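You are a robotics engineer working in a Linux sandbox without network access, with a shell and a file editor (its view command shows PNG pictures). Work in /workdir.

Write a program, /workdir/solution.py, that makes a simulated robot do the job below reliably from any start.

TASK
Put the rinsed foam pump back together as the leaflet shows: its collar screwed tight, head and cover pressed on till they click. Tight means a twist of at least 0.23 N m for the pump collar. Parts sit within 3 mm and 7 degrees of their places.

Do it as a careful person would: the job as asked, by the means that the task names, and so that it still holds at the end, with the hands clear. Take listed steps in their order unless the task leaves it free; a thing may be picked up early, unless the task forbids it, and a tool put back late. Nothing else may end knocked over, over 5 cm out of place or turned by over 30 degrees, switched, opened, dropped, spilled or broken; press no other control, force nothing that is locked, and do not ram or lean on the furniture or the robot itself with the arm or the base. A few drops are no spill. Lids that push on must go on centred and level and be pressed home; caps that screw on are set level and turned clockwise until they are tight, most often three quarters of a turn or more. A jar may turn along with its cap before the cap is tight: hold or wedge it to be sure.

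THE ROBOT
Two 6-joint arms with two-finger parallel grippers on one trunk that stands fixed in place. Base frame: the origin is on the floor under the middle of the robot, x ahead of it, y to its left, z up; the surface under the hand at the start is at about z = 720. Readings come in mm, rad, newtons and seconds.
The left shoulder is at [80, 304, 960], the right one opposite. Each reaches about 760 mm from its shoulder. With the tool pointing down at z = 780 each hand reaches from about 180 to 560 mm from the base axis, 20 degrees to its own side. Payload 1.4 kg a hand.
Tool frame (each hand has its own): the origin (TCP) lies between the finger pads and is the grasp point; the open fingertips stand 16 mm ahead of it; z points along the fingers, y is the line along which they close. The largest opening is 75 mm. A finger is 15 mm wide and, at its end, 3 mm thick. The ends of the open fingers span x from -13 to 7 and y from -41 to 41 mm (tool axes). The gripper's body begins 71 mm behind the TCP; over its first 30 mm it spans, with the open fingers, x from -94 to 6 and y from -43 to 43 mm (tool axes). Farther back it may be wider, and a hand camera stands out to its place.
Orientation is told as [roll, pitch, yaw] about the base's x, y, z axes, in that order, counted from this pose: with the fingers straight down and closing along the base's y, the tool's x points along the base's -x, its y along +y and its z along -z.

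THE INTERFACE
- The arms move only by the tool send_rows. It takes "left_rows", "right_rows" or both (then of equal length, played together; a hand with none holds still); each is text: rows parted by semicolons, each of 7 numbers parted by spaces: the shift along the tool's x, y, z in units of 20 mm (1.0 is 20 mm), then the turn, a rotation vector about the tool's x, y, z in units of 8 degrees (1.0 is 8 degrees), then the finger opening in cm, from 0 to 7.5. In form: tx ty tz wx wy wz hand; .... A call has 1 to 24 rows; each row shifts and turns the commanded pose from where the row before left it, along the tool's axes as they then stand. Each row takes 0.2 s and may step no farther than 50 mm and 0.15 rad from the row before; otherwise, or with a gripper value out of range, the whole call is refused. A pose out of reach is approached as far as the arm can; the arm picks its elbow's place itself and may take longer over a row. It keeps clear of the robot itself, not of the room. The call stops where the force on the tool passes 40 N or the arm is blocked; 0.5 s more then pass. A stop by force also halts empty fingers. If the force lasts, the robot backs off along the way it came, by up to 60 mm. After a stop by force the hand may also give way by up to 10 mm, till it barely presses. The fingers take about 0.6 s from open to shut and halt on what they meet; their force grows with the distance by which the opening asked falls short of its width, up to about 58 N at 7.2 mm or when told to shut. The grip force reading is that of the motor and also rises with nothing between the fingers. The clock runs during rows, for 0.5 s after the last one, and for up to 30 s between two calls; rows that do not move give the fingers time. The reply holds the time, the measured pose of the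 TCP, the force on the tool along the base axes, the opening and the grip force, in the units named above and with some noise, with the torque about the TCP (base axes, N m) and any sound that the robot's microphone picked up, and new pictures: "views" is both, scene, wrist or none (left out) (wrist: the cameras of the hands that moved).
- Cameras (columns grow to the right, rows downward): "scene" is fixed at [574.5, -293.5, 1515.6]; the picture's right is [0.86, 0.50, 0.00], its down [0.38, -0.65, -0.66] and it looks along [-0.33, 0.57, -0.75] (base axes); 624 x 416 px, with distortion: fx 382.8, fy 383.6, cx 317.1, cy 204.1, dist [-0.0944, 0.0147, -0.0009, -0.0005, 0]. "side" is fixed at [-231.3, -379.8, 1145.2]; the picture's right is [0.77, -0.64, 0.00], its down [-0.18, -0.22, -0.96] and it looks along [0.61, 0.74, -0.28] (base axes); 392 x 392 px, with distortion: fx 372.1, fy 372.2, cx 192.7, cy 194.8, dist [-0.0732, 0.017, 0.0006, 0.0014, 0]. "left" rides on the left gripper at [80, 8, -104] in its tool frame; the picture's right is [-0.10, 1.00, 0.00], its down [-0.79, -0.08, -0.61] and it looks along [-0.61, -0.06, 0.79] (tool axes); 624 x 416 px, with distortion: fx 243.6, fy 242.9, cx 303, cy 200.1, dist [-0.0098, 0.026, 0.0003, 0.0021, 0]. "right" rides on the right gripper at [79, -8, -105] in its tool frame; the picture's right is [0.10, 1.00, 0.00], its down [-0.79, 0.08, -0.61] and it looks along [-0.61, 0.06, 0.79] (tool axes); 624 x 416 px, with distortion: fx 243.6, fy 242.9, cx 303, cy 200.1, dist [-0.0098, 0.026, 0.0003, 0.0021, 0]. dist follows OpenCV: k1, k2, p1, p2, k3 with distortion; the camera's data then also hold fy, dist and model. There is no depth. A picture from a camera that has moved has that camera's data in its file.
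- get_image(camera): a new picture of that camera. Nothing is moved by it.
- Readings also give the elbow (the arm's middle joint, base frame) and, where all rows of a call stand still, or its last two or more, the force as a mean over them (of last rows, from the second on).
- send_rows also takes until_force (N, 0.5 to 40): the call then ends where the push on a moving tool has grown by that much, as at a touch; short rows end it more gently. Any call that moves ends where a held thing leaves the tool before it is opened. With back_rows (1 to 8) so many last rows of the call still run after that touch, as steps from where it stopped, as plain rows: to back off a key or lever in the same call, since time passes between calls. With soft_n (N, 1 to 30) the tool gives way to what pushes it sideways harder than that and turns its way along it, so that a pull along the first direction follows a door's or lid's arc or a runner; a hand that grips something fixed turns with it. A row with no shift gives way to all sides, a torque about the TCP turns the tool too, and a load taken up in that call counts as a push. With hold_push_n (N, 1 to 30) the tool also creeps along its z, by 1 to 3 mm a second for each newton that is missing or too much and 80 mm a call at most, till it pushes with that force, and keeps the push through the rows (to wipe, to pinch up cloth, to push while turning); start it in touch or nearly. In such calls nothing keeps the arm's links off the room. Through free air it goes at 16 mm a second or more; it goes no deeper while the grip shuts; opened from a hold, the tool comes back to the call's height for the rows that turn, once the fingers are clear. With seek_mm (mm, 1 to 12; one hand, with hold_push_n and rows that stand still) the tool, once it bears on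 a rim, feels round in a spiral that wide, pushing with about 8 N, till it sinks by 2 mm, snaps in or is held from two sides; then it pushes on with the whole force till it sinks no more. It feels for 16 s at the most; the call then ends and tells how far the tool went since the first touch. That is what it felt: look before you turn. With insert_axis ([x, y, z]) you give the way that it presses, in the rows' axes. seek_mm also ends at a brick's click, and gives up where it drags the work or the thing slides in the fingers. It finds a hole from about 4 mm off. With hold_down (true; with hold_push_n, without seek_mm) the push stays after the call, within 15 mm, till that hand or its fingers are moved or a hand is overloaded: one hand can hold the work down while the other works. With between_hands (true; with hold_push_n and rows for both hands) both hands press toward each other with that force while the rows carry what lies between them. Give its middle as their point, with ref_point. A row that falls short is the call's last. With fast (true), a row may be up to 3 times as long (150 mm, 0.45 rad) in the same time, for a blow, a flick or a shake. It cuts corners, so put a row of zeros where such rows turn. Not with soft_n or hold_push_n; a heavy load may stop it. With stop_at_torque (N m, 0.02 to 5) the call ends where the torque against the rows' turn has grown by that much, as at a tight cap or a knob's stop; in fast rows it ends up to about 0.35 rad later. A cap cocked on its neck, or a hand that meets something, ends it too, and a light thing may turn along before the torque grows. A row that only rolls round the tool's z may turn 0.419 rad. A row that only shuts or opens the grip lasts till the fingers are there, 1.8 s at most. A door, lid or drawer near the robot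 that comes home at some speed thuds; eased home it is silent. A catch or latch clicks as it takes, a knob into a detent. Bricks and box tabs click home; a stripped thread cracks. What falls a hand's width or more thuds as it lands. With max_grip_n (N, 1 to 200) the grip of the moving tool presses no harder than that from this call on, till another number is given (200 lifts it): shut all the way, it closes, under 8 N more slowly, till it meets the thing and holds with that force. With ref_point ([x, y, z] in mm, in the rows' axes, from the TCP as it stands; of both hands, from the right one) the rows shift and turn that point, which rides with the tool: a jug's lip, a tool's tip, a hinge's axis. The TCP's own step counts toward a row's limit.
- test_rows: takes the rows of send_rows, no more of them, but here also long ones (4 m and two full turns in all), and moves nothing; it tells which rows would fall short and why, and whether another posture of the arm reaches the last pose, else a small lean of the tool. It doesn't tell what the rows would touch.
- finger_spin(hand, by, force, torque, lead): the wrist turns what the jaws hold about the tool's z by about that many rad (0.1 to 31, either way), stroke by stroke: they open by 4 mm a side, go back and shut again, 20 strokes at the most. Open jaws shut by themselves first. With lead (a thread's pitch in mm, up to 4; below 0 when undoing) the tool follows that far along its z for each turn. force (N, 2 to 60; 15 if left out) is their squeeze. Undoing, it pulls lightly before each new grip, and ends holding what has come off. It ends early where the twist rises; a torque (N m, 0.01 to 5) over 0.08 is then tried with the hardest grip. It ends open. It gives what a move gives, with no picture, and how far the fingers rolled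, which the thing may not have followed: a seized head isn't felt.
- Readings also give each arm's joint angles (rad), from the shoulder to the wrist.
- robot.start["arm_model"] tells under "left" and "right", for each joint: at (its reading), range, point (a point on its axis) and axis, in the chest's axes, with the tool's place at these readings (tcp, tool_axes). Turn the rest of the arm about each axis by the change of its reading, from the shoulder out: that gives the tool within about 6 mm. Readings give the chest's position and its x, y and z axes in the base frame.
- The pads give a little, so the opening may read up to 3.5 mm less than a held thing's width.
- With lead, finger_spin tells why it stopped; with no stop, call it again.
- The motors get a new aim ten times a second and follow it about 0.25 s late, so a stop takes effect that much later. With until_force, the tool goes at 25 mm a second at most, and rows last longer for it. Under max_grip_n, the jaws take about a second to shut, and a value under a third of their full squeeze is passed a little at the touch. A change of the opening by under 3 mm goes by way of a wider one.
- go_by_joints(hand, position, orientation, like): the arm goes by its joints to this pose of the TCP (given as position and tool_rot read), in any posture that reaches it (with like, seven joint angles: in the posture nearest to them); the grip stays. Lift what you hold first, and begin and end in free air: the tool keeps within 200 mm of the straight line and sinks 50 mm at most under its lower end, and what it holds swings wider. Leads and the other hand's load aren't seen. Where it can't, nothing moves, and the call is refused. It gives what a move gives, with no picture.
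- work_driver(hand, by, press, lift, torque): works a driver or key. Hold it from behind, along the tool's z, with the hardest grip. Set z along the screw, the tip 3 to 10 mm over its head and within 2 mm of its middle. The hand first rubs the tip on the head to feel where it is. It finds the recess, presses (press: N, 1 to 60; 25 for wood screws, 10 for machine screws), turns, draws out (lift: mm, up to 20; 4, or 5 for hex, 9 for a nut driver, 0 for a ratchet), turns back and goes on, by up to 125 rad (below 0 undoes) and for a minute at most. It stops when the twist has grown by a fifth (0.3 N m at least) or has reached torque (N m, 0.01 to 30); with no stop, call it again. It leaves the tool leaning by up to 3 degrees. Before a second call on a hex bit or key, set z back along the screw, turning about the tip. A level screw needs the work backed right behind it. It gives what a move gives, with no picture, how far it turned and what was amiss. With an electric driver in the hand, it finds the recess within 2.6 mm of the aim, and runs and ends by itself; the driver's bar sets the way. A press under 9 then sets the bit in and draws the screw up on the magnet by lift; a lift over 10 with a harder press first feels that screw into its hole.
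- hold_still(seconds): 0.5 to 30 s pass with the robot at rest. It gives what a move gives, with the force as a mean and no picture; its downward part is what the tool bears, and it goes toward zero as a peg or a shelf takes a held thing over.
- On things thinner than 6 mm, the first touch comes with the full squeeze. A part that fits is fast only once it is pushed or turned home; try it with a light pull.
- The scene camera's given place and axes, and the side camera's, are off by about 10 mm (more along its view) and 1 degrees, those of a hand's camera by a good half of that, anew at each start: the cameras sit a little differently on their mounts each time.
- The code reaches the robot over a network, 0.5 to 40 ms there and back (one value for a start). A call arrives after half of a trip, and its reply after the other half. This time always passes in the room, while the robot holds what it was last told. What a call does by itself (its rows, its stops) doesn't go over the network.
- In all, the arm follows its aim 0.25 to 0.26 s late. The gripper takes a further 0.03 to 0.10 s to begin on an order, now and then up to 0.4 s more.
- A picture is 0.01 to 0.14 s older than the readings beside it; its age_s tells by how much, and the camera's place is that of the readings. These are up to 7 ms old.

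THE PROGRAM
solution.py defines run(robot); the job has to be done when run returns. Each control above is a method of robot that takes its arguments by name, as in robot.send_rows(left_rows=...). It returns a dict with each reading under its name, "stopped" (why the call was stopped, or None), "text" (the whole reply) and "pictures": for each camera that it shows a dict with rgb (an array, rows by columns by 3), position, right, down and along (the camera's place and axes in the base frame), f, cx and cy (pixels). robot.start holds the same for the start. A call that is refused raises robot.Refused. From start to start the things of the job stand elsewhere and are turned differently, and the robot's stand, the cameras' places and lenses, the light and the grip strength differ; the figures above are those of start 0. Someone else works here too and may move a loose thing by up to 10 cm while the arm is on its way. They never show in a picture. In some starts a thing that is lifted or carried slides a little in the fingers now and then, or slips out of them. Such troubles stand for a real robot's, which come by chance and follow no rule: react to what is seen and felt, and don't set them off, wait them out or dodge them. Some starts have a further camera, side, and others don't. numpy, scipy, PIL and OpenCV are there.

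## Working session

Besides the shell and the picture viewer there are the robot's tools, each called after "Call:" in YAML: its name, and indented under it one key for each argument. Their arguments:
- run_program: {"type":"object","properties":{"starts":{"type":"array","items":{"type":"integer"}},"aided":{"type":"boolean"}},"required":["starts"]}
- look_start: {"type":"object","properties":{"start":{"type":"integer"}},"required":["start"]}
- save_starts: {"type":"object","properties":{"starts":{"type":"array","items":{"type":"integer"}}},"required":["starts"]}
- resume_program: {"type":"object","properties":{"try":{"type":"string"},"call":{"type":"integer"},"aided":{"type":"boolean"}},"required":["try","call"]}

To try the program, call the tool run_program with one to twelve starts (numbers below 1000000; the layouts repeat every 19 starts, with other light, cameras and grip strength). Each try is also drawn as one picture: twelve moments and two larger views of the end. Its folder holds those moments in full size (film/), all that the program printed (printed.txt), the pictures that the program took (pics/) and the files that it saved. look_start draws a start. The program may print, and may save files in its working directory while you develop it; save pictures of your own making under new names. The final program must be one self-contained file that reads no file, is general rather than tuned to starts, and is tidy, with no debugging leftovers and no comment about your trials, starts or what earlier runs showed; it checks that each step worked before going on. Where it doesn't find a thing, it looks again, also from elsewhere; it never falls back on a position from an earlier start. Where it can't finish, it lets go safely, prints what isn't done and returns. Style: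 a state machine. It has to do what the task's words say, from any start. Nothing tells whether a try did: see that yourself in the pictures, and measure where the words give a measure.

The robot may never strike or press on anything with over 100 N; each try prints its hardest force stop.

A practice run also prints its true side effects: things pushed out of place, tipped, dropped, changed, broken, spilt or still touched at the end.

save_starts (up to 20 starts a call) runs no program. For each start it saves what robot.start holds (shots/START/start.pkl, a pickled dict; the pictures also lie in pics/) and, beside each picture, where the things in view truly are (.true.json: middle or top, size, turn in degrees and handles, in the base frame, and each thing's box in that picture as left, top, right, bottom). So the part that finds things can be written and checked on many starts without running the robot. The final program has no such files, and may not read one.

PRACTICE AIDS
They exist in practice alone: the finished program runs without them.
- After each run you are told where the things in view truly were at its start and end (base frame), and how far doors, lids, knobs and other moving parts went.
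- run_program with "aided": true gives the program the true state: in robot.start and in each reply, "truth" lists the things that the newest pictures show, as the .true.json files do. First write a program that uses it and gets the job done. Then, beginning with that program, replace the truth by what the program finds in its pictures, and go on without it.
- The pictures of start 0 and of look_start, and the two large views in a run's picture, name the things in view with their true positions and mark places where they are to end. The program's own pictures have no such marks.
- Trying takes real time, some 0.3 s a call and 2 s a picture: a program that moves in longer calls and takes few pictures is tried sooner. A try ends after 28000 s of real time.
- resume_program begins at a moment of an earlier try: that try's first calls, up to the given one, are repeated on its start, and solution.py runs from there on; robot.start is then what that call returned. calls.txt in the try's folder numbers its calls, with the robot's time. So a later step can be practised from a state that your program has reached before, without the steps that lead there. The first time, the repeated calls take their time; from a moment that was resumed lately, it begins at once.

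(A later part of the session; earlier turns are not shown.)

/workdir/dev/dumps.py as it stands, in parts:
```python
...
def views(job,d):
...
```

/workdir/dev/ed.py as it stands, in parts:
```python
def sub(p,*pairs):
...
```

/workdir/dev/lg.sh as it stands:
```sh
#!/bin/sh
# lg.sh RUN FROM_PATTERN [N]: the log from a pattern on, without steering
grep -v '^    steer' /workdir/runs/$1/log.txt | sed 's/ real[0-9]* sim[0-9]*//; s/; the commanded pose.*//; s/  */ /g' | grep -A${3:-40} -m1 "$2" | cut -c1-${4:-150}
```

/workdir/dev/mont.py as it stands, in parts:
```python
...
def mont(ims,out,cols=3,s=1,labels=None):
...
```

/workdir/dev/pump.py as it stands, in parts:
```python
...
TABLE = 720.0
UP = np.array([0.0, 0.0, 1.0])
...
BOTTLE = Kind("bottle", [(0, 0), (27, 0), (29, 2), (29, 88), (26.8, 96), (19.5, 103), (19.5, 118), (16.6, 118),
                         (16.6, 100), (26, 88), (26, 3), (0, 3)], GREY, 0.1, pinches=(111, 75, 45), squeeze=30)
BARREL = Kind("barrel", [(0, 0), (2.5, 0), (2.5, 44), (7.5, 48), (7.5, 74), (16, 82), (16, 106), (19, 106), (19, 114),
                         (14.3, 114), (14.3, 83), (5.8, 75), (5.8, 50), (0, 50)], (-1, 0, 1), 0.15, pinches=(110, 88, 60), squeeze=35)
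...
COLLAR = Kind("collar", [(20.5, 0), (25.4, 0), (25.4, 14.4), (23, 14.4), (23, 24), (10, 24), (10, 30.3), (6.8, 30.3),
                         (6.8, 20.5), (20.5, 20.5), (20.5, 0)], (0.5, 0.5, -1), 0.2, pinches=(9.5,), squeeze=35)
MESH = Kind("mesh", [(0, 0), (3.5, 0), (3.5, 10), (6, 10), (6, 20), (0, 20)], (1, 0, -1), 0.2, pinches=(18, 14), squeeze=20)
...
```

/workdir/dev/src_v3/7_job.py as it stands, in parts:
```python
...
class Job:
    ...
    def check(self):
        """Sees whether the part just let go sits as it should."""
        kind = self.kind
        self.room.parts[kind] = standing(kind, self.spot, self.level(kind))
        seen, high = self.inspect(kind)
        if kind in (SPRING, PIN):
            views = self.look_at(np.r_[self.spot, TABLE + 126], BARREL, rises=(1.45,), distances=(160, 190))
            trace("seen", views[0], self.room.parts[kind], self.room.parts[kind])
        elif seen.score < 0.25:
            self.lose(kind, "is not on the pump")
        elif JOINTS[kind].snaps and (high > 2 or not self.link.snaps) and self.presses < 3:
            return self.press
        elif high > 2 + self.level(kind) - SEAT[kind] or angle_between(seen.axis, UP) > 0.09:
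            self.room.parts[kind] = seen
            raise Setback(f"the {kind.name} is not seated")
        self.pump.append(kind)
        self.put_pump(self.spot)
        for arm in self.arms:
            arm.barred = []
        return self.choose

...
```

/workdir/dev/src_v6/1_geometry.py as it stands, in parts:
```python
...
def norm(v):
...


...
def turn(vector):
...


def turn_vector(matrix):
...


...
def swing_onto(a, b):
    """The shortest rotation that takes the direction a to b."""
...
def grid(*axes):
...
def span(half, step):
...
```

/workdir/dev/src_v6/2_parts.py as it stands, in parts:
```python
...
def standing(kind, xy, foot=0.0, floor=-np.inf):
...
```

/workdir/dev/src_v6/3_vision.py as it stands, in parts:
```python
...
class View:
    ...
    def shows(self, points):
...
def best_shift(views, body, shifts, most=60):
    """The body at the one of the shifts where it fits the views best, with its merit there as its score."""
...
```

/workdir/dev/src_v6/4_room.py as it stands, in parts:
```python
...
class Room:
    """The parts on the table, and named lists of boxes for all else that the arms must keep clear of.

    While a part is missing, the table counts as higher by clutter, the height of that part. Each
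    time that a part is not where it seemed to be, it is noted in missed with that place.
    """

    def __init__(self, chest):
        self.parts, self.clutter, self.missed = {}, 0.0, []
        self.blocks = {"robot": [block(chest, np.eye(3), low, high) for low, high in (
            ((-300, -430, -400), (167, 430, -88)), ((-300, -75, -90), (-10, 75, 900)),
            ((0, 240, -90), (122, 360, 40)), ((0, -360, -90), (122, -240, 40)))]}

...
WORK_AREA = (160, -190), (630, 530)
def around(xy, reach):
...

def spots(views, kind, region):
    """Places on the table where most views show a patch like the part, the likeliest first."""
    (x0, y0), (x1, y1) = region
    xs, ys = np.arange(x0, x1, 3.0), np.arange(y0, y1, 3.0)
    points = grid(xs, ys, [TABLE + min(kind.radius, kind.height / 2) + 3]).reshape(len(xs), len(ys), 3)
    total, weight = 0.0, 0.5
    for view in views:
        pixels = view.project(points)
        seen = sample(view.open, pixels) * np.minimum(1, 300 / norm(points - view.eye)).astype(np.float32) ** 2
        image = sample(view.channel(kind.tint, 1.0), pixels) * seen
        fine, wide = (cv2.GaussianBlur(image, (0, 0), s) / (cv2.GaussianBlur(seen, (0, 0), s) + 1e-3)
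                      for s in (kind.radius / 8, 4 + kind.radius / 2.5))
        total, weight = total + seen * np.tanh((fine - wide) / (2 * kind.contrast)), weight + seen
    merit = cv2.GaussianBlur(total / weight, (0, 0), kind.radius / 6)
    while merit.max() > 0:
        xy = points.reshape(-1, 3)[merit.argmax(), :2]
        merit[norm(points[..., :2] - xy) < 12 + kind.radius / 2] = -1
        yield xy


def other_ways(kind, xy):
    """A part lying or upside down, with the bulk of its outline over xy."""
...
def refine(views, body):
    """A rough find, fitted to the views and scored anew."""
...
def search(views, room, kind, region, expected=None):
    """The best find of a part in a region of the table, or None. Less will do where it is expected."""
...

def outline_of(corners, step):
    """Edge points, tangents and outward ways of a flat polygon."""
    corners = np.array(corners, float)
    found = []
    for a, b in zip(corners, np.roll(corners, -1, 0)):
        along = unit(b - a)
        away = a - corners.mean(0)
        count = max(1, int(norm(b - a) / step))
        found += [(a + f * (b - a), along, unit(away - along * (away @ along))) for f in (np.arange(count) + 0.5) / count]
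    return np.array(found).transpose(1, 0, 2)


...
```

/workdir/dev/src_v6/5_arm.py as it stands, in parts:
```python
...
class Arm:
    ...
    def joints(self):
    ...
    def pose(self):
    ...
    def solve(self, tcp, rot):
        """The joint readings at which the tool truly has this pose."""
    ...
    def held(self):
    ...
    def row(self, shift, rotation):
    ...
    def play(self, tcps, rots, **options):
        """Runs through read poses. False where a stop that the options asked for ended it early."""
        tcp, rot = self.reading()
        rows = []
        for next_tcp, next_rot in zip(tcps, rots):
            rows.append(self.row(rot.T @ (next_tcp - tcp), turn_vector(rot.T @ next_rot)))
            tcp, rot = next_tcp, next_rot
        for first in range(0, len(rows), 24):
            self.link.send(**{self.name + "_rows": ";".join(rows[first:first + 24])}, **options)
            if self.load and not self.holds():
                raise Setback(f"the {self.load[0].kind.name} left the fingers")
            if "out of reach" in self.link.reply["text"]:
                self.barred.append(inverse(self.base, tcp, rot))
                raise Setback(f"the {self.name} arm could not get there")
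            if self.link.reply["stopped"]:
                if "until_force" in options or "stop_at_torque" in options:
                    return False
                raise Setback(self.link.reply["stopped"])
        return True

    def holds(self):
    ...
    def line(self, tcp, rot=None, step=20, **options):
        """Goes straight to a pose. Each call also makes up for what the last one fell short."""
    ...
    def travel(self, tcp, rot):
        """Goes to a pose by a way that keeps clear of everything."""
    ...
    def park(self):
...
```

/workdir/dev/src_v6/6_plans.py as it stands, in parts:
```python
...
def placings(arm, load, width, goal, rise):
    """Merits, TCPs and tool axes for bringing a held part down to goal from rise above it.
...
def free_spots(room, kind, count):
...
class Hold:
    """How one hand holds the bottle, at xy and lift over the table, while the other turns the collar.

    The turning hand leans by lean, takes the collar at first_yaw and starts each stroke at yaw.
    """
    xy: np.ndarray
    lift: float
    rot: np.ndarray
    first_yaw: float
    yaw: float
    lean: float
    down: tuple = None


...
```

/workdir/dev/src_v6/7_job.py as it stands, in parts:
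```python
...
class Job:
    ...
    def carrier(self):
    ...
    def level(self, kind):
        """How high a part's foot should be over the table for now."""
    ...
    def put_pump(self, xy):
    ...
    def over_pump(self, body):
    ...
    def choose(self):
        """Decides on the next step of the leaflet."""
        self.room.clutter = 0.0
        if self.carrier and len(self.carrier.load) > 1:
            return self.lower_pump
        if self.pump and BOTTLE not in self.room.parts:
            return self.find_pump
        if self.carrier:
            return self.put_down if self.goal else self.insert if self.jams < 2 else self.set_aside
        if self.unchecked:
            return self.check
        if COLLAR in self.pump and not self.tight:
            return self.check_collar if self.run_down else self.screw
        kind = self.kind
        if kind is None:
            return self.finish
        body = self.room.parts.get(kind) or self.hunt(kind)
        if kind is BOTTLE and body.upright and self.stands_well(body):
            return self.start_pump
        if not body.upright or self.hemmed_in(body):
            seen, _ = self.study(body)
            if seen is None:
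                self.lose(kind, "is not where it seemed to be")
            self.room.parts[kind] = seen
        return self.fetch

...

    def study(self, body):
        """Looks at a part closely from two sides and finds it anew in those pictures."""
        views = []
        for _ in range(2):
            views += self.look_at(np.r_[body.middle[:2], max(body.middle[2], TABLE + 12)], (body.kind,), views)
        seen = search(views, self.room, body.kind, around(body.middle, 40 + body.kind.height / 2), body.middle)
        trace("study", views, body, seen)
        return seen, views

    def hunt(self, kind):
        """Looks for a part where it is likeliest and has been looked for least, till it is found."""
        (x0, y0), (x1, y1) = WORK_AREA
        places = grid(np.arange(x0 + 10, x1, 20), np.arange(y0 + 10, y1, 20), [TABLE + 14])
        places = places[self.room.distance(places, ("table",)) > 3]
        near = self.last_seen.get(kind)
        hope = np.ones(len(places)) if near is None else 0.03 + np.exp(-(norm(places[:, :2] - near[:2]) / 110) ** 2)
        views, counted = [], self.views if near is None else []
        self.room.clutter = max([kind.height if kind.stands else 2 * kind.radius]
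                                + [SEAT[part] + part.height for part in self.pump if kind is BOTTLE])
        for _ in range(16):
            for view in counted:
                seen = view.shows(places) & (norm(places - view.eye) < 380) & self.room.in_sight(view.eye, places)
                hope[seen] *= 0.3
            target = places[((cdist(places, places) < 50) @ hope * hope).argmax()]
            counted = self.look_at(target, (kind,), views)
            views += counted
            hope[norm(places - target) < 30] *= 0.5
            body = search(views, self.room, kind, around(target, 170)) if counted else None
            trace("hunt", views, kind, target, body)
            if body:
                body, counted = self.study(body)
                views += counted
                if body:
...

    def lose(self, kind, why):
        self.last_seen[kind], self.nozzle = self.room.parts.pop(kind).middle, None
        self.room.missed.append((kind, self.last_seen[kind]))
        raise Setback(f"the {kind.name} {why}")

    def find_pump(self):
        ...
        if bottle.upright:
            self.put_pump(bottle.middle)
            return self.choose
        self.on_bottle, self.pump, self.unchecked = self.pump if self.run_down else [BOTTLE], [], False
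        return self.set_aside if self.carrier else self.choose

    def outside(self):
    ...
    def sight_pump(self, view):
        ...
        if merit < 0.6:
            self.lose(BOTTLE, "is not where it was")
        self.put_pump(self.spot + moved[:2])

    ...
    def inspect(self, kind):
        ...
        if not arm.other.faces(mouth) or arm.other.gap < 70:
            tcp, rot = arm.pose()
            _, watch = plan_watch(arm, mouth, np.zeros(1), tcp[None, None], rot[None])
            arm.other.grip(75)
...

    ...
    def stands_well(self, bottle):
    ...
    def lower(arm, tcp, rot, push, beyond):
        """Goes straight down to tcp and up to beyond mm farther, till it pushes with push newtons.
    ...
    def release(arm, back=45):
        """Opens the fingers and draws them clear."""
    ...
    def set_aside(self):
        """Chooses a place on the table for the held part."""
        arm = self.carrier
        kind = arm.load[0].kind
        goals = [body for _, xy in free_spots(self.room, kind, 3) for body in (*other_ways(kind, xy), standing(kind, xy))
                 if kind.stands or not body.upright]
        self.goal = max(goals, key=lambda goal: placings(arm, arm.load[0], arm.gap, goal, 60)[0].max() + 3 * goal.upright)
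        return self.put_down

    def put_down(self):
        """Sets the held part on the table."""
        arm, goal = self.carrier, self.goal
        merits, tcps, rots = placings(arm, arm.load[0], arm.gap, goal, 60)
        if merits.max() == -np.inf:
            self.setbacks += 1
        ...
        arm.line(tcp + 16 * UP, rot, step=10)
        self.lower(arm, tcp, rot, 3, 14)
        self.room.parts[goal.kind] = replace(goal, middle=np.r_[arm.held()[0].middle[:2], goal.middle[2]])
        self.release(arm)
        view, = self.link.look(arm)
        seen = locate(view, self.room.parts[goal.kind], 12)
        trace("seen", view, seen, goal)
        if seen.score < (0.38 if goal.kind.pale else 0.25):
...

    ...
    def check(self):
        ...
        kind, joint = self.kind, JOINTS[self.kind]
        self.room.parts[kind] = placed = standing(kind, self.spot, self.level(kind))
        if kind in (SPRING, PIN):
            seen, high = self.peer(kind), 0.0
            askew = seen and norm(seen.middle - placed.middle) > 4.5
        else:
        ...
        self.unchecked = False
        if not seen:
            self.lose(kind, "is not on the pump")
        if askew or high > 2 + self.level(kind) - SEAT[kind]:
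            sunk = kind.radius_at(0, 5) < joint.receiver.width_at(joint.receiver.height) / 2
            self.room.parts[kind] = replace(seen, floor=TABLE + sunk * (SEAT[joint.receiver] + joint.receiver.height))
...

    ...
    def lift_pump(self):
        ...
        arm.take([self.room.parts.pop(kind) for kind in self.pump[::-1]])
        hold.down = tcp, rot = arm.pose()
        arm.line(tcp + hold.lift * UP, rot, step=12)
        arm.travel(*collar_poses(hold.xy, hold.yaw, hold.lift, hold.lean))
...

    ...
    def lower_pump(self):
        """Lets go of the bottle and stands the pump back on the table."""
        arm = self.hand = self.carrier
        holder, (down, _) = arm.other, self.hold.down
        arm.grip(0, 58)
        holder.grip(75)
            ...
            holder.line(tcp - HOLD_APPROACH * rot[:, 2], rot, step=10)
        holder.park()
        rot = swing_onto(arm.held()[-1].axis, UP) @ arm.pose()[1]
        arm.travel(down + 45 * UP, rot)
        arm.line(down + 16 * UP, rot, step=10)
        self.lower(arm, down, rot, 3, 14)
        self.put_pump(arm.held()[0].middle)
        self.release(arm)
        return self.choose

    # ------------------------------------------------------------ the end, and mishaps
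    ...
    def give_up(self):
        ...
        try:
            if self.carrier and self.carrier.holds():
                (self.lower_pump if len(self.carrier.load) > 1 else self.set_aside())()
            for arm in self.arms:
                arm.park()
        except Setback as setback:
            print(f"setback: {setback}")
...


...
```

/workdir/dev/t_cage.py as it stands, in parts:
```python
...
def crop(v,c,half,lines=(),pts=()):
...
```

```bash
cd /workdir/dev; cat t_dry.py; cat t_cage.py | head -40; cat ov.py; ls ../runs | tail -12; df -h /workdir | tail -1
```

```text
"""Dry run of the whole state machine on a kinematic stand-in, vision stubbed."""
import os; os.environ['OMP_NUM_THREADS']=os.environ['OPENBLAS_NUM_THREADS']='1'
from t_top import *; import pump,io,contextlib,traceback
def dry(s,change=None):
    job=setup(s); rb=job.link.robot; job.surveyed=True; o=[]; t0=time.time(); pump.MOST_SETBACKS=4
    if change: change(job)
    class V: pass
    job.link.look=lambda *arms:[V() for a in arms]
    pump.best_shift=lambda v,b,s,**k:replace(b,score=1); pump.refine=lambda v,b:b
    pump.sightings=lambda *a:None; pump.likeliest=lambda *a:(np.zeros((1,3)),[1.0])
    pump.search=lambda v,room,kind,region:room.parts.get(kind)
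    def nozzle(v,b): return np.array([np.cos(s),np.sin(s),0])
    pump.find_nozzle=nozzle; pump.align=lambda *a:None; pump.find_in_bore=lambda *a:np.zeros(3)
    class V:
        eye=np.array([300,200,2000.])
        shift=np.zeros(3)
        def shows(s,p): return False
    def compare(arm,extra,spread,reach): return {**{b.kind:replace(b,score=1) for b in job.outside()},extra.kind:replace(extra,score=1)}
    job.compare=compare
    def trace(what,*a):
        if what=='grip':
            g=a[0]; rb.w={g.arm.name:g.width}
            if a[1] or g.merit<1.3 or g.arm.side<0: o.append('%s:%s p%d o%d a%d l%.1f m%.1f%s'%(g.body.kind.name[:3],g.arm.name[0],g.pinch,g.play,g.aside,angle_between(-g.rot[:,2],g.body.axis),g.merit,' SHIFT' if a[1] else ''))
        if what=='twist': rb.r['left_ft_torque']=np.add(rb.r['left_ft_torque'],[0,0,0.1])
        if what=='check': job.link.snaps=1
    pump.trace=trace
    pr=job.pinch_round
    def pinch_round(arm,kind,sq): rb.w[arm.name]=2*kind.radius; pr(arm,kind,sq)
    job.pinch_round=pinch_round
    rel=job.release
    def release(arm,*a): rel(arm,*a); rb.w={}
    job.release=release; job.survey=job.choose
    out=io.StringIO()
    with contextlib.redirect_stdout(out):
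        try: job.run()
        except Exception: print(traceback.format_exc())
    return '%s %s | %s calls %d t%.0f'%(s,' | '.join(o),out.getvalue().replace("setback: the head's nozzle would be between the fingers\n",'N ').replace('The pump is assembled.','OK').replace('\nsetback','; ').strip()[:900],rb.n,time.time()-t0)
if __name__=='__main__':
    for s in map(int,sys.argv[1:]): print(dry(s),flush=True)
exec(open('/workdir/dev/dumps.py').read())
def crop(v,c,half,lines=(),pts=()):
    im=(255*np.clip(v.rgb*0.55,0,1)**0.8).astype(np.uint8)[:,:,::-1].copy(); u=v.project(c); half=half*243/norm(c-v.eye); sc=420/(2*half)
    M=np.array([[sc,0,(half-u[0])*sc],[0,sc,(half-u[1])*sc]]); im=cv2.warpAffine(im,M,(420,420),flags=cv2.INTER_CUBIC)
    for p in pts: cv2.circle(im,tuple(np.round((M@np.r_[v.project(p),1])*8).astype(int)),7,(0,0,255),-1,cv2.LINE_AA,3)
    return im
if __name__=='__main__':
    ims=[];L=[]
    for run,ks in (('036_start52',(1,2,3,4)),('036_start71',(1,2,20,21)),('036_start109',(1,2,3,4))):
        for k in ks:
            job,d=load(run,k); v,=views(job,d); m,ax,h=job.room.blocks['holder'][4]
            pts=[b[0]+b[1]@(b[2]*s) for b in job.room.blocks['holder'][2:4] for s in grid([-1,1],[-1,1],[-0.88,1])]
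            ims.append(crop(v,m-25*UP+15*ax[:,0],75,pts=pts)); L.append('%s %d'%(run[4:],k))
    mont(ims,'/tmp/m.png',4,1,L)
import sys,glob,cv2; sys.path.insert(0,'/workdir/dev'); from mont import mont
import numpy as np
run=glob.glob('/workdir/runs/%s'%sys.argv[1])[0]; ims=[];labels=[]
for k in sys.argv[2:]:
    for f in sorted(glob.glob('%s/ov/%03d_*.jpg'%(run,int(k)))):
        im=cv2.imread(f)
        for j in range(im.shape[1]//420): ims.append(im[:,j*420:(j+1)*420]); labels.append(f.split('/')[-1][:-4])
mont(ims,'/tmp/m.png',4,1,labels)
039_start13
039_start16
039_start17
039_start18
039_start6
040_start19
040_start20
040_start22
040_start24
040_start26
040_start29
040_start32
/dev/vda        252G  5.4G   76G   7% /
```

```bash
cd /workdir/dev; sh lg.sh 040_start32 DROPPED 200 130 | grep -v '^ [0-9]*_pick\|^ gap\|align' | head -120
```

```text
DROPPED pump row 10 of 11 at [197. 6. 930.] gap 0.0
setback: the collar left the fingers
RECOVER mesh call591
FIND_PUMP mesh call591
 060 hunt bottle at [230. 0.] None T [199. 6. 779.]
 061 hunt bottle at [190. 20.] None T [199. 6. 779.]
 062 hunt bottle at [210. 100.] None T [199. 6. 779.]
 063 hunt bottle at [190. -40.] None T [199. 6. 779.]
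 064 hunt bottle at [210. 140.] None T [199. 6. 779.]
 065 hunt bottle at [210. -80.] None T [199. 6. 779.]
 066 hunt bottle at [390. -40.] None T [199. 6. 779.]
 067 hunt bottle at [310. 240.] None T [199. 6. 779.]
 068 hunt bottle at [250. 400.] None T [199. 6. 779.]
 069 hunt bottle at [470. 320.] None T [199. 6. 779.]
 070 hunt bottle at [430. 480.] None T [199. 6. 779.]
 071 hunt bottle at [ 210. -100.] None T [199. 6. 779.]
 072 hunt bottle at [590. 480.] None T [199. 6. 779.]
 073 hunt bottle at [590. -60.] None T [199. 6. 779.]
 074 hunt bottle at [490. 180.] None T [199. 6. 779.]
 075 hunt bottle at [ 570. -100.] None T [199. 6. 779.]
setback: the bottle is nowhere to be seen
GIVE_UP mesh call659
Not done: the mesh is not fitted; the head is not fitted; the cover is not fitted; the collar is not tight
END calls 661 pics 106 real 1865 cpu 181 setbacks 21 MB 354
```

```bash
cd /workdir/dev; sh lg.sh 040_start20 'DROPPED pump' 40 130 | grep -v '^ [0-9]*_pick\|^ gap\|align'; cat /workdir/runs/040_start20/printed.txt | tail -30
```

```text
DROPPED pump row 3 of 5 at [372. 235. 872.] gap 19.1
setback: the collar left the fingers
RECOVER mesh call398
FIND_PUMP mesh call400
 048 hunt bottle at [370. 240.] [542.3 168.9 748.4] s0.40 tilt91 T[171.3 -63.1 -30.6] 0 T [371. 232. 779.]
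 050 study(2) None
 051 hunt bottle at [350. 300.] None T [371. 232. 779.]
 052 hunt bottle at [390. 300.] None T [371. 232. 779.]
 053 hunt bottle at [310. 140.] None T [371. 232. 779.]
 054 hunt bottle at [390. 180.] None T [371. 232. 779.]
 055 hunt bottle at [370. 400.] None T [371. 232. 779.]
 056 hunt bottle at [350. 40.] None T [371. 232. 779.]
 057 hunt bottle at [390. 300.] None T [371. 232. 779.]
 058 hunt bottle at [230. 260.] None T [371. 232. 779.]
 059 hunt bottle at [230. 0.] None T [371. 232. 779.]
 060 hunt bottle at [570. -60.] None T [371. 232. 779.]
 061 hunt bottle at [210. -60.] None T [371. 232. 779.]
 062 hunt bottle at [ 570. -100.] None T [371. 232. 779.]
 063 hunt bottle at [190. 260.] None T [371. 232. 779.]
 064 hunt bottle at [190. 520.] None T [371. 232. 779.]
 065 hunt bottle at [310. 420.] None T [371. 232. 779.]
setback: the bottle is nowhere to be seen
RECOVER mesh call468
FIND_PUMP mesh call468
 066 hunt bottle at [370. 240.] [538.8 168.9 750.8] s0.42 tilt92 T[167.8 -63.1 -28.2] 0 T [371. 232. 779.]
 068 study(2) None
 069 hunt bottle at [350. 300.] None T [371. 232. 779.]
 070 hunt bottle at [390. 300.] None T [371. 232. 779.]
 071 hunt bottle at [330. 160.] None T [371. 232. 779.]
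 072 hunt bottle at [370. 400.] None T [371. 232. 779.]
 073 hunt bottle at [390. 180.] None T [371. 232. 779.]
 074 hunt bottle at [310. 60.] None T [371. 232. 779.]
 075 hunt bottle at [390. 300.] None T [371. 232. 779.]
 076 hunt bottle at [230. 240.] None T [371. 232. 779.]
 077 hunt bottle at [230. 40.] None T [371. 232. 779.]
setback: the bottle is nowhere to be seen
setback: the bottle is nowhere to be seen
setback: the bottle is nowhere to be seen
Not done: the mesh is not fitted; the head is not fitted; the cover is not fitted; the col
END calls 608 pics 133 real 1798 cpu 325 setbacks 21 MB 407
```

```bash
cd /workdir/dev; sh lg.sh 040_start32 'SCREW' 75 150 | head -90
```

```text
SCREW mesh call280
 032_seen_collar l d[ 1.1 -0.8 -0.3] s1.99 tilt0 T[ 5.1 -0.6 -0.2] 0
 gap 49.5 50.8
 spun [ 0.1 -3.4 122.8] [-0.9 0.2 9.7] 0.06
 spun [ 0.2 -5. 121.8] [ 1.1 -1.1 10.3] 0.04
 spun [ -1.5 -2.8 121.5] [-2. -1.4 9.7] 0.06
 spun [ 3. 1.7 121.1] [-2. -1.5 8.4] 0.08
 033_seen_collar l d[ 1.4 -2.8 -0.4] s2.06 tilt0 T[ 4.4 -1.8 2.7] 0
 gap 49.6 50.8
 spun [ -1.4 -4. 122.9] [ 0.5 -0.8 9.2] 0.05
 spun [ -2. -3.8 121.8] [-1.1 -0.6 12. ] 0.03
 spun [ -2.6 -2.2 121.8] [-2.2 -1.7 10.4] 0.06
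 spun [ 4.7 3.6 121.5] [-0.4 -2.3 5.7] 0.05
 034_seen_collar l d[-1.5 -3.1 -0.7] s2.02 tilt0 T[ 3.7 -1.3 4.5] 0
 gap 49.6 50.8
 spun [ -3.7 -6.6 123.9] [-0.9 0.2 8.8] 0.06
setback: a motion was refused: row 1 steps farther than a row can; nothing moved
RECOVER mesh call317
SCREW mesh call319
 035_seen_collar l d[ -4.5 -11.2 -0.8] s2.00 tilt0 T[ 4.1 -2.5 5.3] 0
 gap 50.0 50.8
 spun [ -7.6 -5.7 122.8] [ 1. -0.2 9.5] 0.14
setback: a motion was refused: row 1 steps farther than a row can; nothing moved
RECOVER mesh call326
SCREW mesh call328
 036_seen_collar l d[-9.4 -4.9 -0.5] s1.98 tilt0 T[ 3.7 -0.4 5.7] 0
 gap 50.0 50.8
 spun [ -8.2 -6.8 123.7] [ 1.2 -1.1 11.2] 0.1
setback: a motion was refused: row 1 steps farther than a row can; nothing moved
RECOVER mesh call336
 [337] left hand out of reach, approached as far as the arm can: row 1 (row 1: the arm can't take that pose from this posture; short by 0.0 mm and 0.0
SCREW mesh call338
 037_seen_collar l d[-12. -12.1 -1.1] s2.07 tilt0 T[ 2.7 -5.5 5. ] 0
 [344] left hand out of reach, approached as far as the arm can: row 1 (row 1: joint 6 at its end (1 is at the shoulder); short by 4.0 mm and 0.017 ra
setback: the left arm could not get there
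RECOVER mesh call344
SCREW mesh call344
 038_seen_collar l d[-0.5 3.8 -0.6] s1.99 tilt0 T[ 2.2 -5.6 5.6] 0
 gap 49.5 50.8
 spun [ -6.6 -3.7 123.2] [-1.6 1.2 7.7] 0.06
 spun [ 2.8 -5.6 122.2] [-0.4 0.1 9.2] 0.09
 spun [ 8.3 -8.3 123.6] [-0.2 -1.8 9.7] 0.1
 039_seen_collar l d[ 1.5 -6.3 -0.6] s1.76 tilt0 T[ 5. -1.3 5.6] 0
 gap 50.0 50.8
 spun [ -5.6 -6.8 123.4] [-0.9 1.1 9.8] 0.11
setback: a motion was refused: row 1 steps farther than a row can; nothing moved
RECOVER mesh call366
SCREW mesh call368
 040_seen_collar l d[-7.7 -9.2 -0.8] s1.88 tilt0 T[ 3.3 -3.5 5.3] 0
 gap 49.4 50.8
 spun [ -5.3 -3. 124.2] [-2.2 1.3 7.7] 0.04
 spun [ 4.9 -11.2 123. ] [-2. -0.2 10.2] 0.08
setback: a motion was refused: row 1 steps farther than a row can; nothing moved
RECOVER mesh call375
SCREW mesh call377
 041_seen_collar l d[ 4.2 -16.3 -0.8] s1.75 tilt0 T[ 1.5 -3.9 5.4] 0
 gap 49.7 50.8
 spun [ -9.1 -3.4 124. ] [-2.3 1.3 8.2] 0.09
setback: a motion was refused: row 1 steps farther than a row can; nothing moved
RECOVER mesh call384
SCREW mesh call386
 042_seen_collar l d[-8.9 -5.9 -1. ] s1.81 tilt0 T[ 2.6 -3.8 5.2] 0
 gap 49.5 50.8
 spun [ -7. -2.2 124.7] [-1. -0.6 7.5] 0.1
 spun [ 3.8 -9.9 123.5] [-1.2 -0.1 9.4] 0.08
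setback: a motion was refused: row 1 steps farther than a row can; nothing moved
RECOVER mesh call396
SCREW mesh call398
 043_seen_collar l d[ 6.3 -13.9 -0.6] s1.63 tilt0 T[ 4.9 -1.7 5.5] 0
 gap 50.0 50.8
 spun [ -5.9 -5. 123.4] [ 0.5 -0.2 8.6] 0.03
setback: a motion was refused: row 1 steps farther than a row can; nothing moved
RECOVER mesh call405
SCREW mesh call407
 044_seen_collar l d[-6.9 -5.5 -0.6] s1.88 tilt0 T[ 4.1 -2.2 5.5] 0
 gap 49.5 50.8
```

```bash
cd /workdir/runs; for r in 03[0-9]_* 040_*; do [ -f $r/log.txt ] && echo "$r: $(grep '^setback' $r/log.txt | sed 's/setback: //; s/the //; s/is not where it was/NWW/; s/is not where it seemed to be/NWS/; s/head.s nozzle.*/nozzle/' | cut -c1-40 | uniq -c | sed 's/  */ /g' | tr '\n' ';' | cut -c1-230)"; done
```

```text
032_start0:  1 bottle NWW; 3 right arm could not get there; 1 right arm has no clear way; 1 bottle is nowhere to be seen;
032_start1: 
032_start11:  1 bottle NWW; 1 right arm could not get there; 1 bottle is nowhere to be seen; 1 barrel is nowhere to be seen;
032_start15:  1 bottle NWW; 3 right arm could not get there; 1 there is no room for right arm where it ; 1 barrel is nowhere to be seen;
032_start2: 
032_start3:  1 bottle NWW; 2 bottle is nowhere to be seen; 1 barrel is nowhere to be seen;
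032_start5:  1 bottle NWW; 2 there is no room for right arm where it ; 2 barrel is nowhere to be seen;
032_start7:  8 right arm could not get there;
034_start0:  1 right arm has no clear way; 1 cover NWW;
034_start1: 
034_start15:  2 barrel NWS; 1 left arm could not get there; 1 barrel NWW; 2 barrel is nowhere to be seen;
034_start2:  1 collar is not seated;
034_start3:  1 collar is not seated;
034_start5:  1 collar NWW;
034_start7: 
036_start109: 
036_start14:  1 spring cannot be gripped where it seems ; 1 spring is nowhere to be seen; 1 spring is not on the pump; 1 spring is nowhere to be seen;
036_start33:  1 spring cannot be gripped where it seems ; 1 spring is not between the fingers; 1 spring NWS; 1 spring is nowhere to be seen; 1 spring is not on the pump;
036_start52:  1 a finger met something at spring;
036_start71:  1 spring NWS;
036_start90:  1 spring NWS; 1 spring cannot be gripped where it seems ; 1 spring is not between the fingers; 1 spring is nowhere to be seen; 1 spring is not on the pump;
037_start109: 
037_start14:  6 spring cannot be gripped where it seems ;
037_start33:  6 spring cannot be gripped where it seems ;
037_start52:  6 spring cannot be gripped where it seems ;
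037_start71:  1 spring NWS;
037_start90:  6 spring cannot be gripped where it seems ;
038_start10:  10 bottle NWW;
038_start11: 
038_start14:  1 a finger met something at spring; 1 spring is not between the fingers; 2 a pose is out of left arm's reach; 1 piston NWW;
038_start4:  1 mesh NWW; 1 nozzle;
038_start6:  1 barrel did not stay as it was put; 1 collar left the fingers; 3 bottle is nowhere to be seen;
038_start8: 
038_start9:  1 collar is not between the fingers; 4 cover has moved; 1 cover NWW;
039_start10:  1 barrel NWS; 5 spring NWS; 1 spring is nowhere to be seen; 1 collar does not go in;
039_start12:  1 nozzle;
039_start13:  6 barrel does not go in;
039_start16:  1 piston NWW;
039_start17: 
039_start18:  1 nozzle;
039_start6:  1 barrel did not stay as it was put; 1 collar is not between the fingers; 1 mesh NWW;
040_start19:  1 bottle left the fingers; 1 spring left the fingers; 1 collar does not go in; 18 there is no room for left arm where it s;
040_start20:  1 barrel left the fingers; 1 pin left the fingers; 1 collar left the fingers; 3 bottle is nowhere to be seen;
040_start22:  1 bottle left the fingers; 1 piston left the fingers; 1 mesh left the fingers; 1 mesh is not seen in the fingers; 1 mesh does not go in; 1 mesh NWW; 1 cover left the fingers;
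040_start24:  1 barrel left the fingers; 1 nozzle; 1 head left the fingers; 4 head is not between the fingers; 2 head NWS;
040_start26:  1 pin left the fingers; 1 pin is not seated; 1 pin cannot be gripped where it seems to ; 1 pin is nowhere to be seen; 1 piston left the fingers; 1 piston is nowhere to be seen; 1 piston is not on the pump; 1 collar left the finge
040_start29:  1 spring cannot be gripped where it seems ;
040_start32:  3 a motion was refused: row 1 steps farthe; 1 left arm could not get there; 10 a motion was refused: row 1 steps farthe; 1 collar left the fingers; 1 bottle is nowhere to be seen;
```

```bash
cd /workdir/dev; cat > /tmp/e.py <<'EOF'
from ed import *
sub('5_arm.py',('''            rows.append(self.row(rot.T @ (next_tcp - tcp), turn_vector(rot.T @ next_rot)))
''','''            shift, rotation = rot.T @ (next_tcp - tcp), turn_vector(rot.T @ next_rot)
            count = 1 + int(max(norm(shift) / 48, norm(rotation) / 0.147))
            rows += [self.row(turn(-k / count * rotation) @ shift / count, rotation / count) for k in range(count)]
'''))
sub('6_plans.py',('''    lean: float
    down: tuple = None
''','''    lean: float
'''))
sub('4_room.py',('''def spots(views, kind, region):
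    """Places on the table where most views show a patch like the part, the likeliest first."""
''','''def spots(views, kind, region, level=None):
    """Places where most views show a patch like the part, on the table or at a level over it, the likeliest first."""
'''),
('''    points = grid(xs, ys, [TABLE + min(kind.radius, kind.height / 2) + 3]).reshape(len(xs), len(ys), 3)
''','''    points = grid(xs, ys, [TABLE + (level or min(kind.radius, kind.height / 2) + 3)]).reshape(len(xs), len(ys), 3)
'''),
('''def outline_of(corners, step):''','''def search_neck(views, kind, foot, region):
    """The upright bottle, found by the barrel or the collar that sits on its neck, or None."""
    floor, shifts = BOTTLE.height * (kind is BARREL), grid(span(14, 2), span(14, 2), [0])
    found = [refine(views, best_shift(views, standing(kind, xy, foot, floor), shifts))
             for xy in islice(spots(views, kind, region, BOTTLE.height + 6), 3)]
    best = max(found, key=lambda body: body.score, default=None)
    return replace(standing(BOTTLE, best.middle), score=best.score) if best and best.score > 0.5 else None


def outline_of(corners, step):'''))
sub('7_job.py',
('''    def study(self, body):''','''    def find(self, views, kind, region, expected=None):
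        top = COLLAR if COLLAR in self.pump else BARREL
        return (kind is BOTTLE and top in self.pump and search_neck(views, top, self.level(top), region)
                or search(views, self.room, kind, region, expected))

    def study(self, body):'''),
('''seen = search(views, self.room, body.kind, around''','''seen = self.find(views, body.kind, around'''),
('''body = search(views, self.room, kind, around(target, 170))''','''body = self.find(views, kind, around(target, 170))'''),
('''        self.last_seen[kind], self.nozzle = self.room.parts.pop(kind).middle, None
        self.room.missed.append((kind, self.last_seen[kind]))
''','''        """Forgets where a part is. One that was to be taken off the pump again is looked for there first."""
        self.unchecked |= self.over_pump(self.room.parts[kind])
        self.last_seen[kind], self.nozzle = self.room.parts.pop(kind).middle, None
        self.room.missed.append((kind, self.last_seen[kind]))
'''),
('''            self.put_pump(bottle.middle)
            return self.choose
''','''            self.put_pump(bottle.middle)
            self.tight &= MESH in self.pump or self.stands_well(bottle)
            self.twisted &= self.tight
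            return self.choose
'''),
('''        """Chooses a place on the table for the held part."""
        arm = self.carrier
        kind = arm.load[0].kind
        goals = [body for _, xy in free_spots(self.room, kind, 3) for body in (*other_ways(kind, xy), standing(kind, xy))
                 if kind.stands or not body.upright]
        self.goal = max(goals, key=lambda goal: placings(arm, arm.load[0], arm.gap, goal, 60)[0].max() + 3 * goal.upright)
        return self.put_down
''','''        """Chooses a place on the table for the held part or pump."""
        arm = self.carrier
        load = arm.load[-1]
        goals = [(merit + 3 * goal.upright + placings(arm, load, arm.gap, goal, 60)[0].max(), goal)
                 for merit, xy in free_spots(self.room, load.kind, 4)
                 for goal in (*other_ways(load.kind, xy), standing(load.kind, xy))
                 if (load.kind.stands if goal.upright else len(arm.load) == 1)]
        _, self.goal = max(goals, key=lambda option: option[0])
        return self.put_down
'''),
('''        """Sets the held part on the table."""
        arm, goal = self.carrier, self.goal
        merits, tcps, rots = placings(arm, arm.load[0], arm.gap, goal, 60)
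''','''        """Sets the held part or pump on the table."""
        arm, goal = self.carrier, self.goal
        merits, tcps, rots = placings(arm, arm.load[-1], arm.gap, goal, 60)
        merits -= 0.2 * np.abs(arm.solve(tcps, rots) - arm.joints()).max(1)
'''),
('''        self.lower(arm, tcp, rot, 3, 14)
        self.room.parts[goal.kind] =''','''        self.lower(arm, tcp, rot, 3, 14)
        if len(arm.load) > 1:
            self.put_pump(arm.held()[0].middle)
            self.release(arm)
            return self.choose
        self.room.parts[goal.kind] ='''),
('''        self.room.parts[kind] = placed = standing(kind, self.spot, self.level(kind))
''','''        self.room.parts[kind] = standing(kind, self.spot, self.level(kind))
'''),
('''norm(seen.middle - placed.middle) > 4.5''','''norm(seen.middle[:2] - self.spot) > 4.5'''),
('''        if not seen:
            self.lose(kind, "is not on the pump")
''','''        if not seen:
            self.room.parts[kind] = standing(kind, self.spot)
            self.lose(kind, "is not on the pump")
'''),
('''        hold.down = tcp, rot = arm.pose()
''','''        tcp, rot = arm.pose()
'''),
('''        """Lets go of the bottle and stands the pump back on the table."""
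        arm = self.hand = self.carrier
        holder, (down, _) = arm.other, self.hold.down
''','''        """Lets go of the bottle, so that the pump can be stood back on the table."""
        arm = self.hand = self.carrier
        holder = arm.other
'''),
('''        holder.park()
        rot = swing_onto(arm.held()[-1].axis, UP) @ arm.pose()[1]
        arm.travel(down + 45 * UP, rot)
        arm.line(down + 16 * UP, rot, step=10)
        self.lower(arm, down, rot, 3, 14)
        self.put_pump(arm.held()[0].middle)
        self.release(arm)
        return self.choose
''','''        holder.park()
        return self.set_aside
'''),
('''            if self.carrier and self.carrier.holds():
                (self.lower_pump if len(self.carrier.load) > 1 else self.set_aside())()
''','''            if self.carrier and self.carrier.holds():
                self.lower_pump()
                self.set_aside()
                self.put_down()
'''),
)
EOF
PYTHONPATH=. python3 /tmp/e.py; sed -i 's/lower_pump/free_bottle/g' src/7_job.py devrun.py; sh build.sh
cat > t_neck.py <<'EOF'
from t_cage import *
for run,ks in (('040_start20',range(48,66)),('040_start32',range(60,76)),('040_start26',range(48,70))):
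    for k in ks:
        job,d=load(run,k); v=views(job,d)[:1]; T=d['T'].get('bottle')
        top=COLLAR if COLLAR in job.pump else BARREL
        for kk in job.pump: job.room.parts.pop(kk,None)
        b=search_neck(v,top,job.level(top),WORK_AREA)
        c=T and np.array(T['centre'])
        print(run,k,top.name,b and (b.middle[:2],round(b.score,2)),T and (c[:2],bool(v[0].shows((c+65*UP)[None])[0]),int(norm(c+65*UP-v[0].eye))))
EOF
python3 t_neck.py
```

```text
040_start20 48 collar (array([359.7, 240.7]), np.float64(0.55)) (array([371., 232.]), True, 220)
040_start20 49 collar None (array([371., 232.]), False, 161)
040_start20 50 collar (array([365.9, 242.4]), np.float64(0.69)) (array([371., 232.]), True, 221)
040_start20 51 collar (array([365.1, 242. ]), np.float64(0.66)) (array([371., 232.]), True, 279)
040_start20 52 collar (array([364.2, 240.1]), np.float64(0.65)) (array([371., 232.]), True, 173)
040_start20 53 collar (array([363.7, 245.5]), np.float64(0.71)) (array([371., 232.]), True, 305)
040_start20 54 collar None (array([371., 232.]), False, 235)
040_start20 55 collar None (array([371., 232.]), False, 323)
040_start20 56 collar (array([362.6, 236.9]), np.float64(0.53)) (array([371., 232.]), True, 371)
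040_start20 57 collar (array([360.3, 242. ]), np.float64(0.66)) (array([371., 232.]), True, 216)
040_start20 58 collar None (array([371., 232.]), False, 289)
040_start20 59 collar (array([360.2, 235.5]), np.float64(0.59)) (array([371., 232.]), True, 380)
040_start20 60 collar (array([360.9, 235.7]), np.float64(0.6)) (array([371., 232.]), True, 405)
040_start20 61 collar None (array([371., 232.]), True, 400)
040_start20 62 collar None (array([371., 232.]), False, 359)
040_start20 63 collar None (array([371., 232.]), False, 303)
040_start20 64 collar None (array([371., 232.]), False, 225)
040_start20 65 collar (array([359.8, 242.3]), np.float64(0.56)) (array([371., 232.]), True, 354)
040_start32 60 collar (array([201.8,   5.4]), np.float64(0.58)) (array([199.,   6.]), True, 188)
040_start32 61 collar (array([201.9,   4.4]), np.float64(0.69)) (array([199.,   6.]), True, 223)
040_start32 62 collar (array([200.2,   8.4]), np.float64(0.58)) (array([199.,   6.]), True, 156)
040_start32 63 collar None (array([199.,   6.]), False, 243)
040_start32 64 collar (array([201.1,   4.2]), np.float64(0.67)) (array([199.,   6.]), True, 337)
040_start32 65 collar (array([196.4,   9.3]), np.float64(0.69)) (array([199.,   6.]), True, 262)
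040_start32 66 collar None (array([199.,   6.]), False, 341)
040_start32 67 collar (array([201.7,   5.1]), np.float64(0.59)) (array([199.,   6.]), True, 406)
040_start32 68 collar None (array([199.,   6.]), False, 360)
040_start32 69 collar None (array([199.,   6.]), False, 333)
040_start32 70 collar None (array([199.,   6.]), False, 517)
040_start32 71 collar None (array([199.,   6.]), True, 152)
040_start32 72 collar None (array([199.,   6.]), False, 537)
040_start32 73 collar None (array([199.,   6.]), False, 313)
040_start32 74 collar None (array([199.,   6.]), False, 248)
040_start32 75 collar None (array([199.,   6.]), False, 259)
040_start26 48 barrel None (array([261., 113.]), False, 85)
040_start26 49 barrel None (array([261., 113.]), False, 95)
040_start26 50 barrel None (array([261., 113.]), False, 95)
040_start26 51 barrel None (array([261., 113.]), False, 263)
040_start26 52 barrel None (array([261., 113.]), False, 122)
040_start26 53 barrel (array([230.5,  10.3]), np.float64(0.55)) (array([261., 113.]), True, 179)
040_start26 54 barrel None (array([261., 113.]), False, 275)
040_start26 55 barrel (array([262.5, 109.5]), np.float64(0.69)) (array([261., 113.]), True, 84)
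040_start26 56 barrel (array([265.3, 113.7]), np.float64(0.58)) (array([261., 113.]), True, 164)
040_start26 57 barrel None (array([261., 113.]), False, 375)
040_start26 58 barrel None (array([261., 113.]), False, 388)
040_start26 59 barrel None (array([261., 113.]), False, 227)
040_start26 60 barrel (array([252.4, 109.4]), np.float64(0.65)) (array([261., 113.]), True, 191)
040_start26 61 barrel (array([252.1, 109.4]), np.float64(0.65)) (array([261., 113.]), True, 191)
040_start26 62 barrel (array([260.5, 110.4]), np.float64(0.63)) (array([261., 113.]), True, 109)
040_start26 63 barrel None (array([261., 113.]), False, 198)
040_start26 64 barrel (array([229.3,  -4.6]), np.float64(0.6)) (array([261., 113.]), True, 181)
040_start26 65 barrel (array([223.3, 115.3]), np.float64(0.63)) (array([261., 113.]), True, 99)
040_start26 66 barrel (array([263.5, 109.6]), np.float64(0.67)) (array([261., 113.]), True, 183)
040_start26 67 barrel (array([256.4,  99.4]), np.float64(0.71)) (array([261., 113.]), True, 195)
040_start26 68 barrel None (array([261., 113.]), False, 149)
040_start26 69 barrel None (array([261., 113.]), False, 285)
```

```bash
cd /workdir/dev; sed -i 's/if best and best.score > 0.5 else None/if best and best.score > 0.48 else None/' src/4_room.py; sh lg.sh 040_start26 'DROPPED piston' 75 150 | grep -v '^ gap\|align'
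```

```text
DROPPED piston row 2 of 14 at [407. 159. 822.] gap 0.4
setback: the piston left the fingers
RECOVER piston call327
 048 hunt piston at [410. 140.] None T [402. 212. 743.]
 049 hunt piston at [410. 180.] [403.2 203.9 743.1] s0.65 tilt0 T[ 1.2 -8.1 0.1] 0 T [402. 212. 743.]
 051 study(2) None
 052 hunt piston at [470. 80.] None T [370. 261. 743.]
 053 hunt piston at [290. 140.] None T [370. 261. 743.]
 053 hunt piston at [430. 220.] None T [370. 261. 743.]
 053 hunt piston at [430. 220.] None T [370. 261. 743.]
 053 hunt piston at [270. 100.] None T [370. 261. 743.]
 054 hunt piston at [450. 20.] None T [370. 261. 743.]
 055 hunt piston at [230. 160.] None T [370. 261. 743.]
 056 hunt piston at [250. 60.] None T [370. 261. 743.]
 057 hunt piston at [490. 300.] None T [370. 261. 743.]
 057 hunt piston at [270. 100.] None T [370. 261. 743.]
 057 hunt piston at [430. 220.] None T [370. 261. 743.]
 058 hunt piston at [470. 400.] None T [370. 261. 743.]
 059 hunt piston at [270. 420.] None T [370. 261. 743.]
 059 hunt piston at [270. 100.] None T [370. 261. 743.]
setback: the piston is nowhere to be seen
RECOVER piston call378
CHECK piston call380
 061_cmp_piston m1.4/0.1/1.3/0.1 CHECK 0.9 tilt0.0 bot0.76 bar0.94 pis0.00 T -101.1 tilt0
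setback: the piston is not on the pump
RECOVER piston call388
 062 hunt piston at [290. 100.] None T [370. 261. 743.]
 062 hunt piston at [250. 120.] None T [370. 261. 743.]
 063 hunt piston at [230. 80.] None T [370. 261. 743.]
 064 hunt piston at [290. 140.] None T [370. 261. 743.]
 065 hunt piston at [230. 160.] None T [370. 261. 743.]
 066 hunt piston at [210. 40.] None T [370. 261. 743.]
 066 hunt piston at [250. 120.] None T [370. 261. 743.]
 067 hunt piston at [210. 200.] [369.9 250.9 742.7] s0.50 tilt0 T[ -0.1 -10.1 -0.3] 0 T [370. 261. 743.]
 069 study(2) [371.9 254.4 743.3] s0.56 tilt0 T[ 1.9 -6.6 0.3] 0
FETCH piston call428
 grip l pinch38 play22 aside0 lean0.00 m2.0 
 070_pick_piston l d[-0.3 -0.5 -0.3] s0.68 tilt0 T[ 1.6 -7.1 -0. ] 0
 071_pick_piston l d[ 1. -0.7 0. ] s0.63 tilt0 T[ 2.6 -7.8 0. ] 0
INSERT piston call440
 072_cmp_piston m1.6/0.7/1.3/0.7 foot151.1 d[ 3.7 -4.1] tilt1.4 lift-0.1 bot0.65 bar0.87 pis0.86 T foot150 d[ 5. -2.] tilt2
 073_cmp_piston m1.7/0.7/1.3/0.7 foot129.8 d[-0.2 1.2] tilt0.5 lift-1.0 bot0.66 bar0.79 pis0.86 T foot129 d[1. 3.] tilt3
CHECK piston call465
 074_cmp_piston m1.7/0.6/1.3/0.7 CHECK -0.9 tilt0.5 bot0.67 bar0.86 pis0.83 T -0.1 tilt0
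FETCH collar call466
 grip l pinch9 play22 aside0 lean0.00 m1.9 
 075_pick_collar l d[6.1 3.3 0.2] s0.69 tilt0 T[-1.3 -9.7 0.4] 0
 076_pick_collar l d[0.3 0.3 0.5] s0.67 tilt0 T[-1.1 -9.4 0.8] 0
INSERT collar call481
 [483] heard: thud
DROPPED collar row 12 of 16 at [294. 95. 908.] gap 0.2
setback: the collar left the fingers
RECOVER collar call485
 077 hunt collar at [290. 80.] [320.6 -53.7 741.9] s0.68 tilt93 T[-13.4 -4.7 6.9] 180 T [334. -49. 735.]
 079 study(2) [332.3 -56.6 743.2] s0.74 tilt102 T[-1.7 -7.6 8.2] 180
 081 study(2) [326.9 -57.4 743.3] s0.65 tilt100 T[-7.1 -8.4 8.3] 180
FETCH collar call509
 grip l pinch9 play22 aside0 lean1.65 m1.5 goal [379.2 113. 745.4] [-0.3 1. 0. ]
 082_pick_collar l d[-0.6 -0.2 1.2] s0.59 tilt96 T[-7.6 -8.6 9.5] 180
 083_pick_collar l d[ 0.2 -1.3 1.3] s0.52 tilt97 T[ -7.5 -10. 10.8] 180
PUT_DOWN collar call521
 084_seen_collar l d[-1.1 8.9 0.6] s0.56 tilt81 T[-3.9 -3.1 11. ] 180
 086 study(2) [379.8 116.3 736.2] s0.77 tilt180 T[-2.2 -8.7 1.2] 180
FETCH collar call543
 grip r pinch9 play22 aside0 lean2.40 m1.0 goal [379.2 113. 745.4] [-0.3 1. 0. ]
 087_pick_collar r d[ 3.4 2.5 -2.2] s0.74 tilt180 T[ 1.2 -6.1 -1. ] 180
 088_pick_collar r d[ 1.1 0.2 -1.3] s0.74 tilt180 T[ 2.3 -5.9 -2.3] 180
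PUT_DOWN collar call559
 089_seen_collar r d[-8. -0.1 -2.1] s0.61 tilt90 T[ 0.2 -5.1 -1.7] 90
 091 study(2) [368.8 110.3 743.9] s0.70 tilt88 T[-2.2 -7.7 -1.1] 90
FETCH collar call581
 grip l pinch9 play22 aside0 lean1.05 m1.9 
```

```bash
cd /workdir/dev; cat > /tmp/v.py <<'EOF'
from t_cage import *
ims=[];L=[]
for k in range(48,72):
    job,d=load('040_start26',k); v=views(job,d)[0]; T=d['T'].get('piston')
    if not T: continue
    c=np.array(T['centre'],float)
    if v.shows(c[None])[0]:
        ims.append(crop(v,c,60,pts=[c])); L.append('%d %s t%s d%d %s'%(k,v.arm.name[0],T['tilt'],norm(c-v.eye),c))
mont(ims[:12],'/tmp/m.png',4,0.75,L)
EOF
PYTHONPATH=. python3 /tmp/v.py
```

```text
Traceback (most recent call last):
  File "/tmp/v.py", line 1, in <module>
    from t_cage import *
  File "/workdir/dev/t_cage.py", line 1, in <module>
    exec(open('/workdir/dev/dumps.py').read())
    ~~~~^^^^^^^^^^^^^^^^^^^^^^^^^^^^^^^^^^^^^^
  File "<string>", line 2, in <module>
  File "/workdir/dev/pump.py", line 10, in <module>
    import cv2
ModuleNotFoundError: No module named 'cv2'
```

View /tmp/m.png

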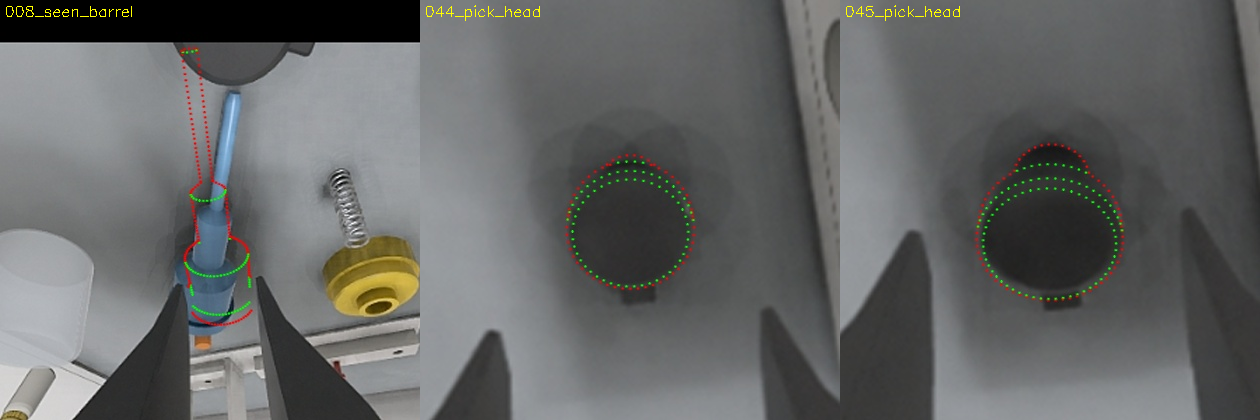

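```bash
cd /workdir/dev; cp /tmp/v.py t_v.py; python3 t_v.py
```

```text
(no output)
```

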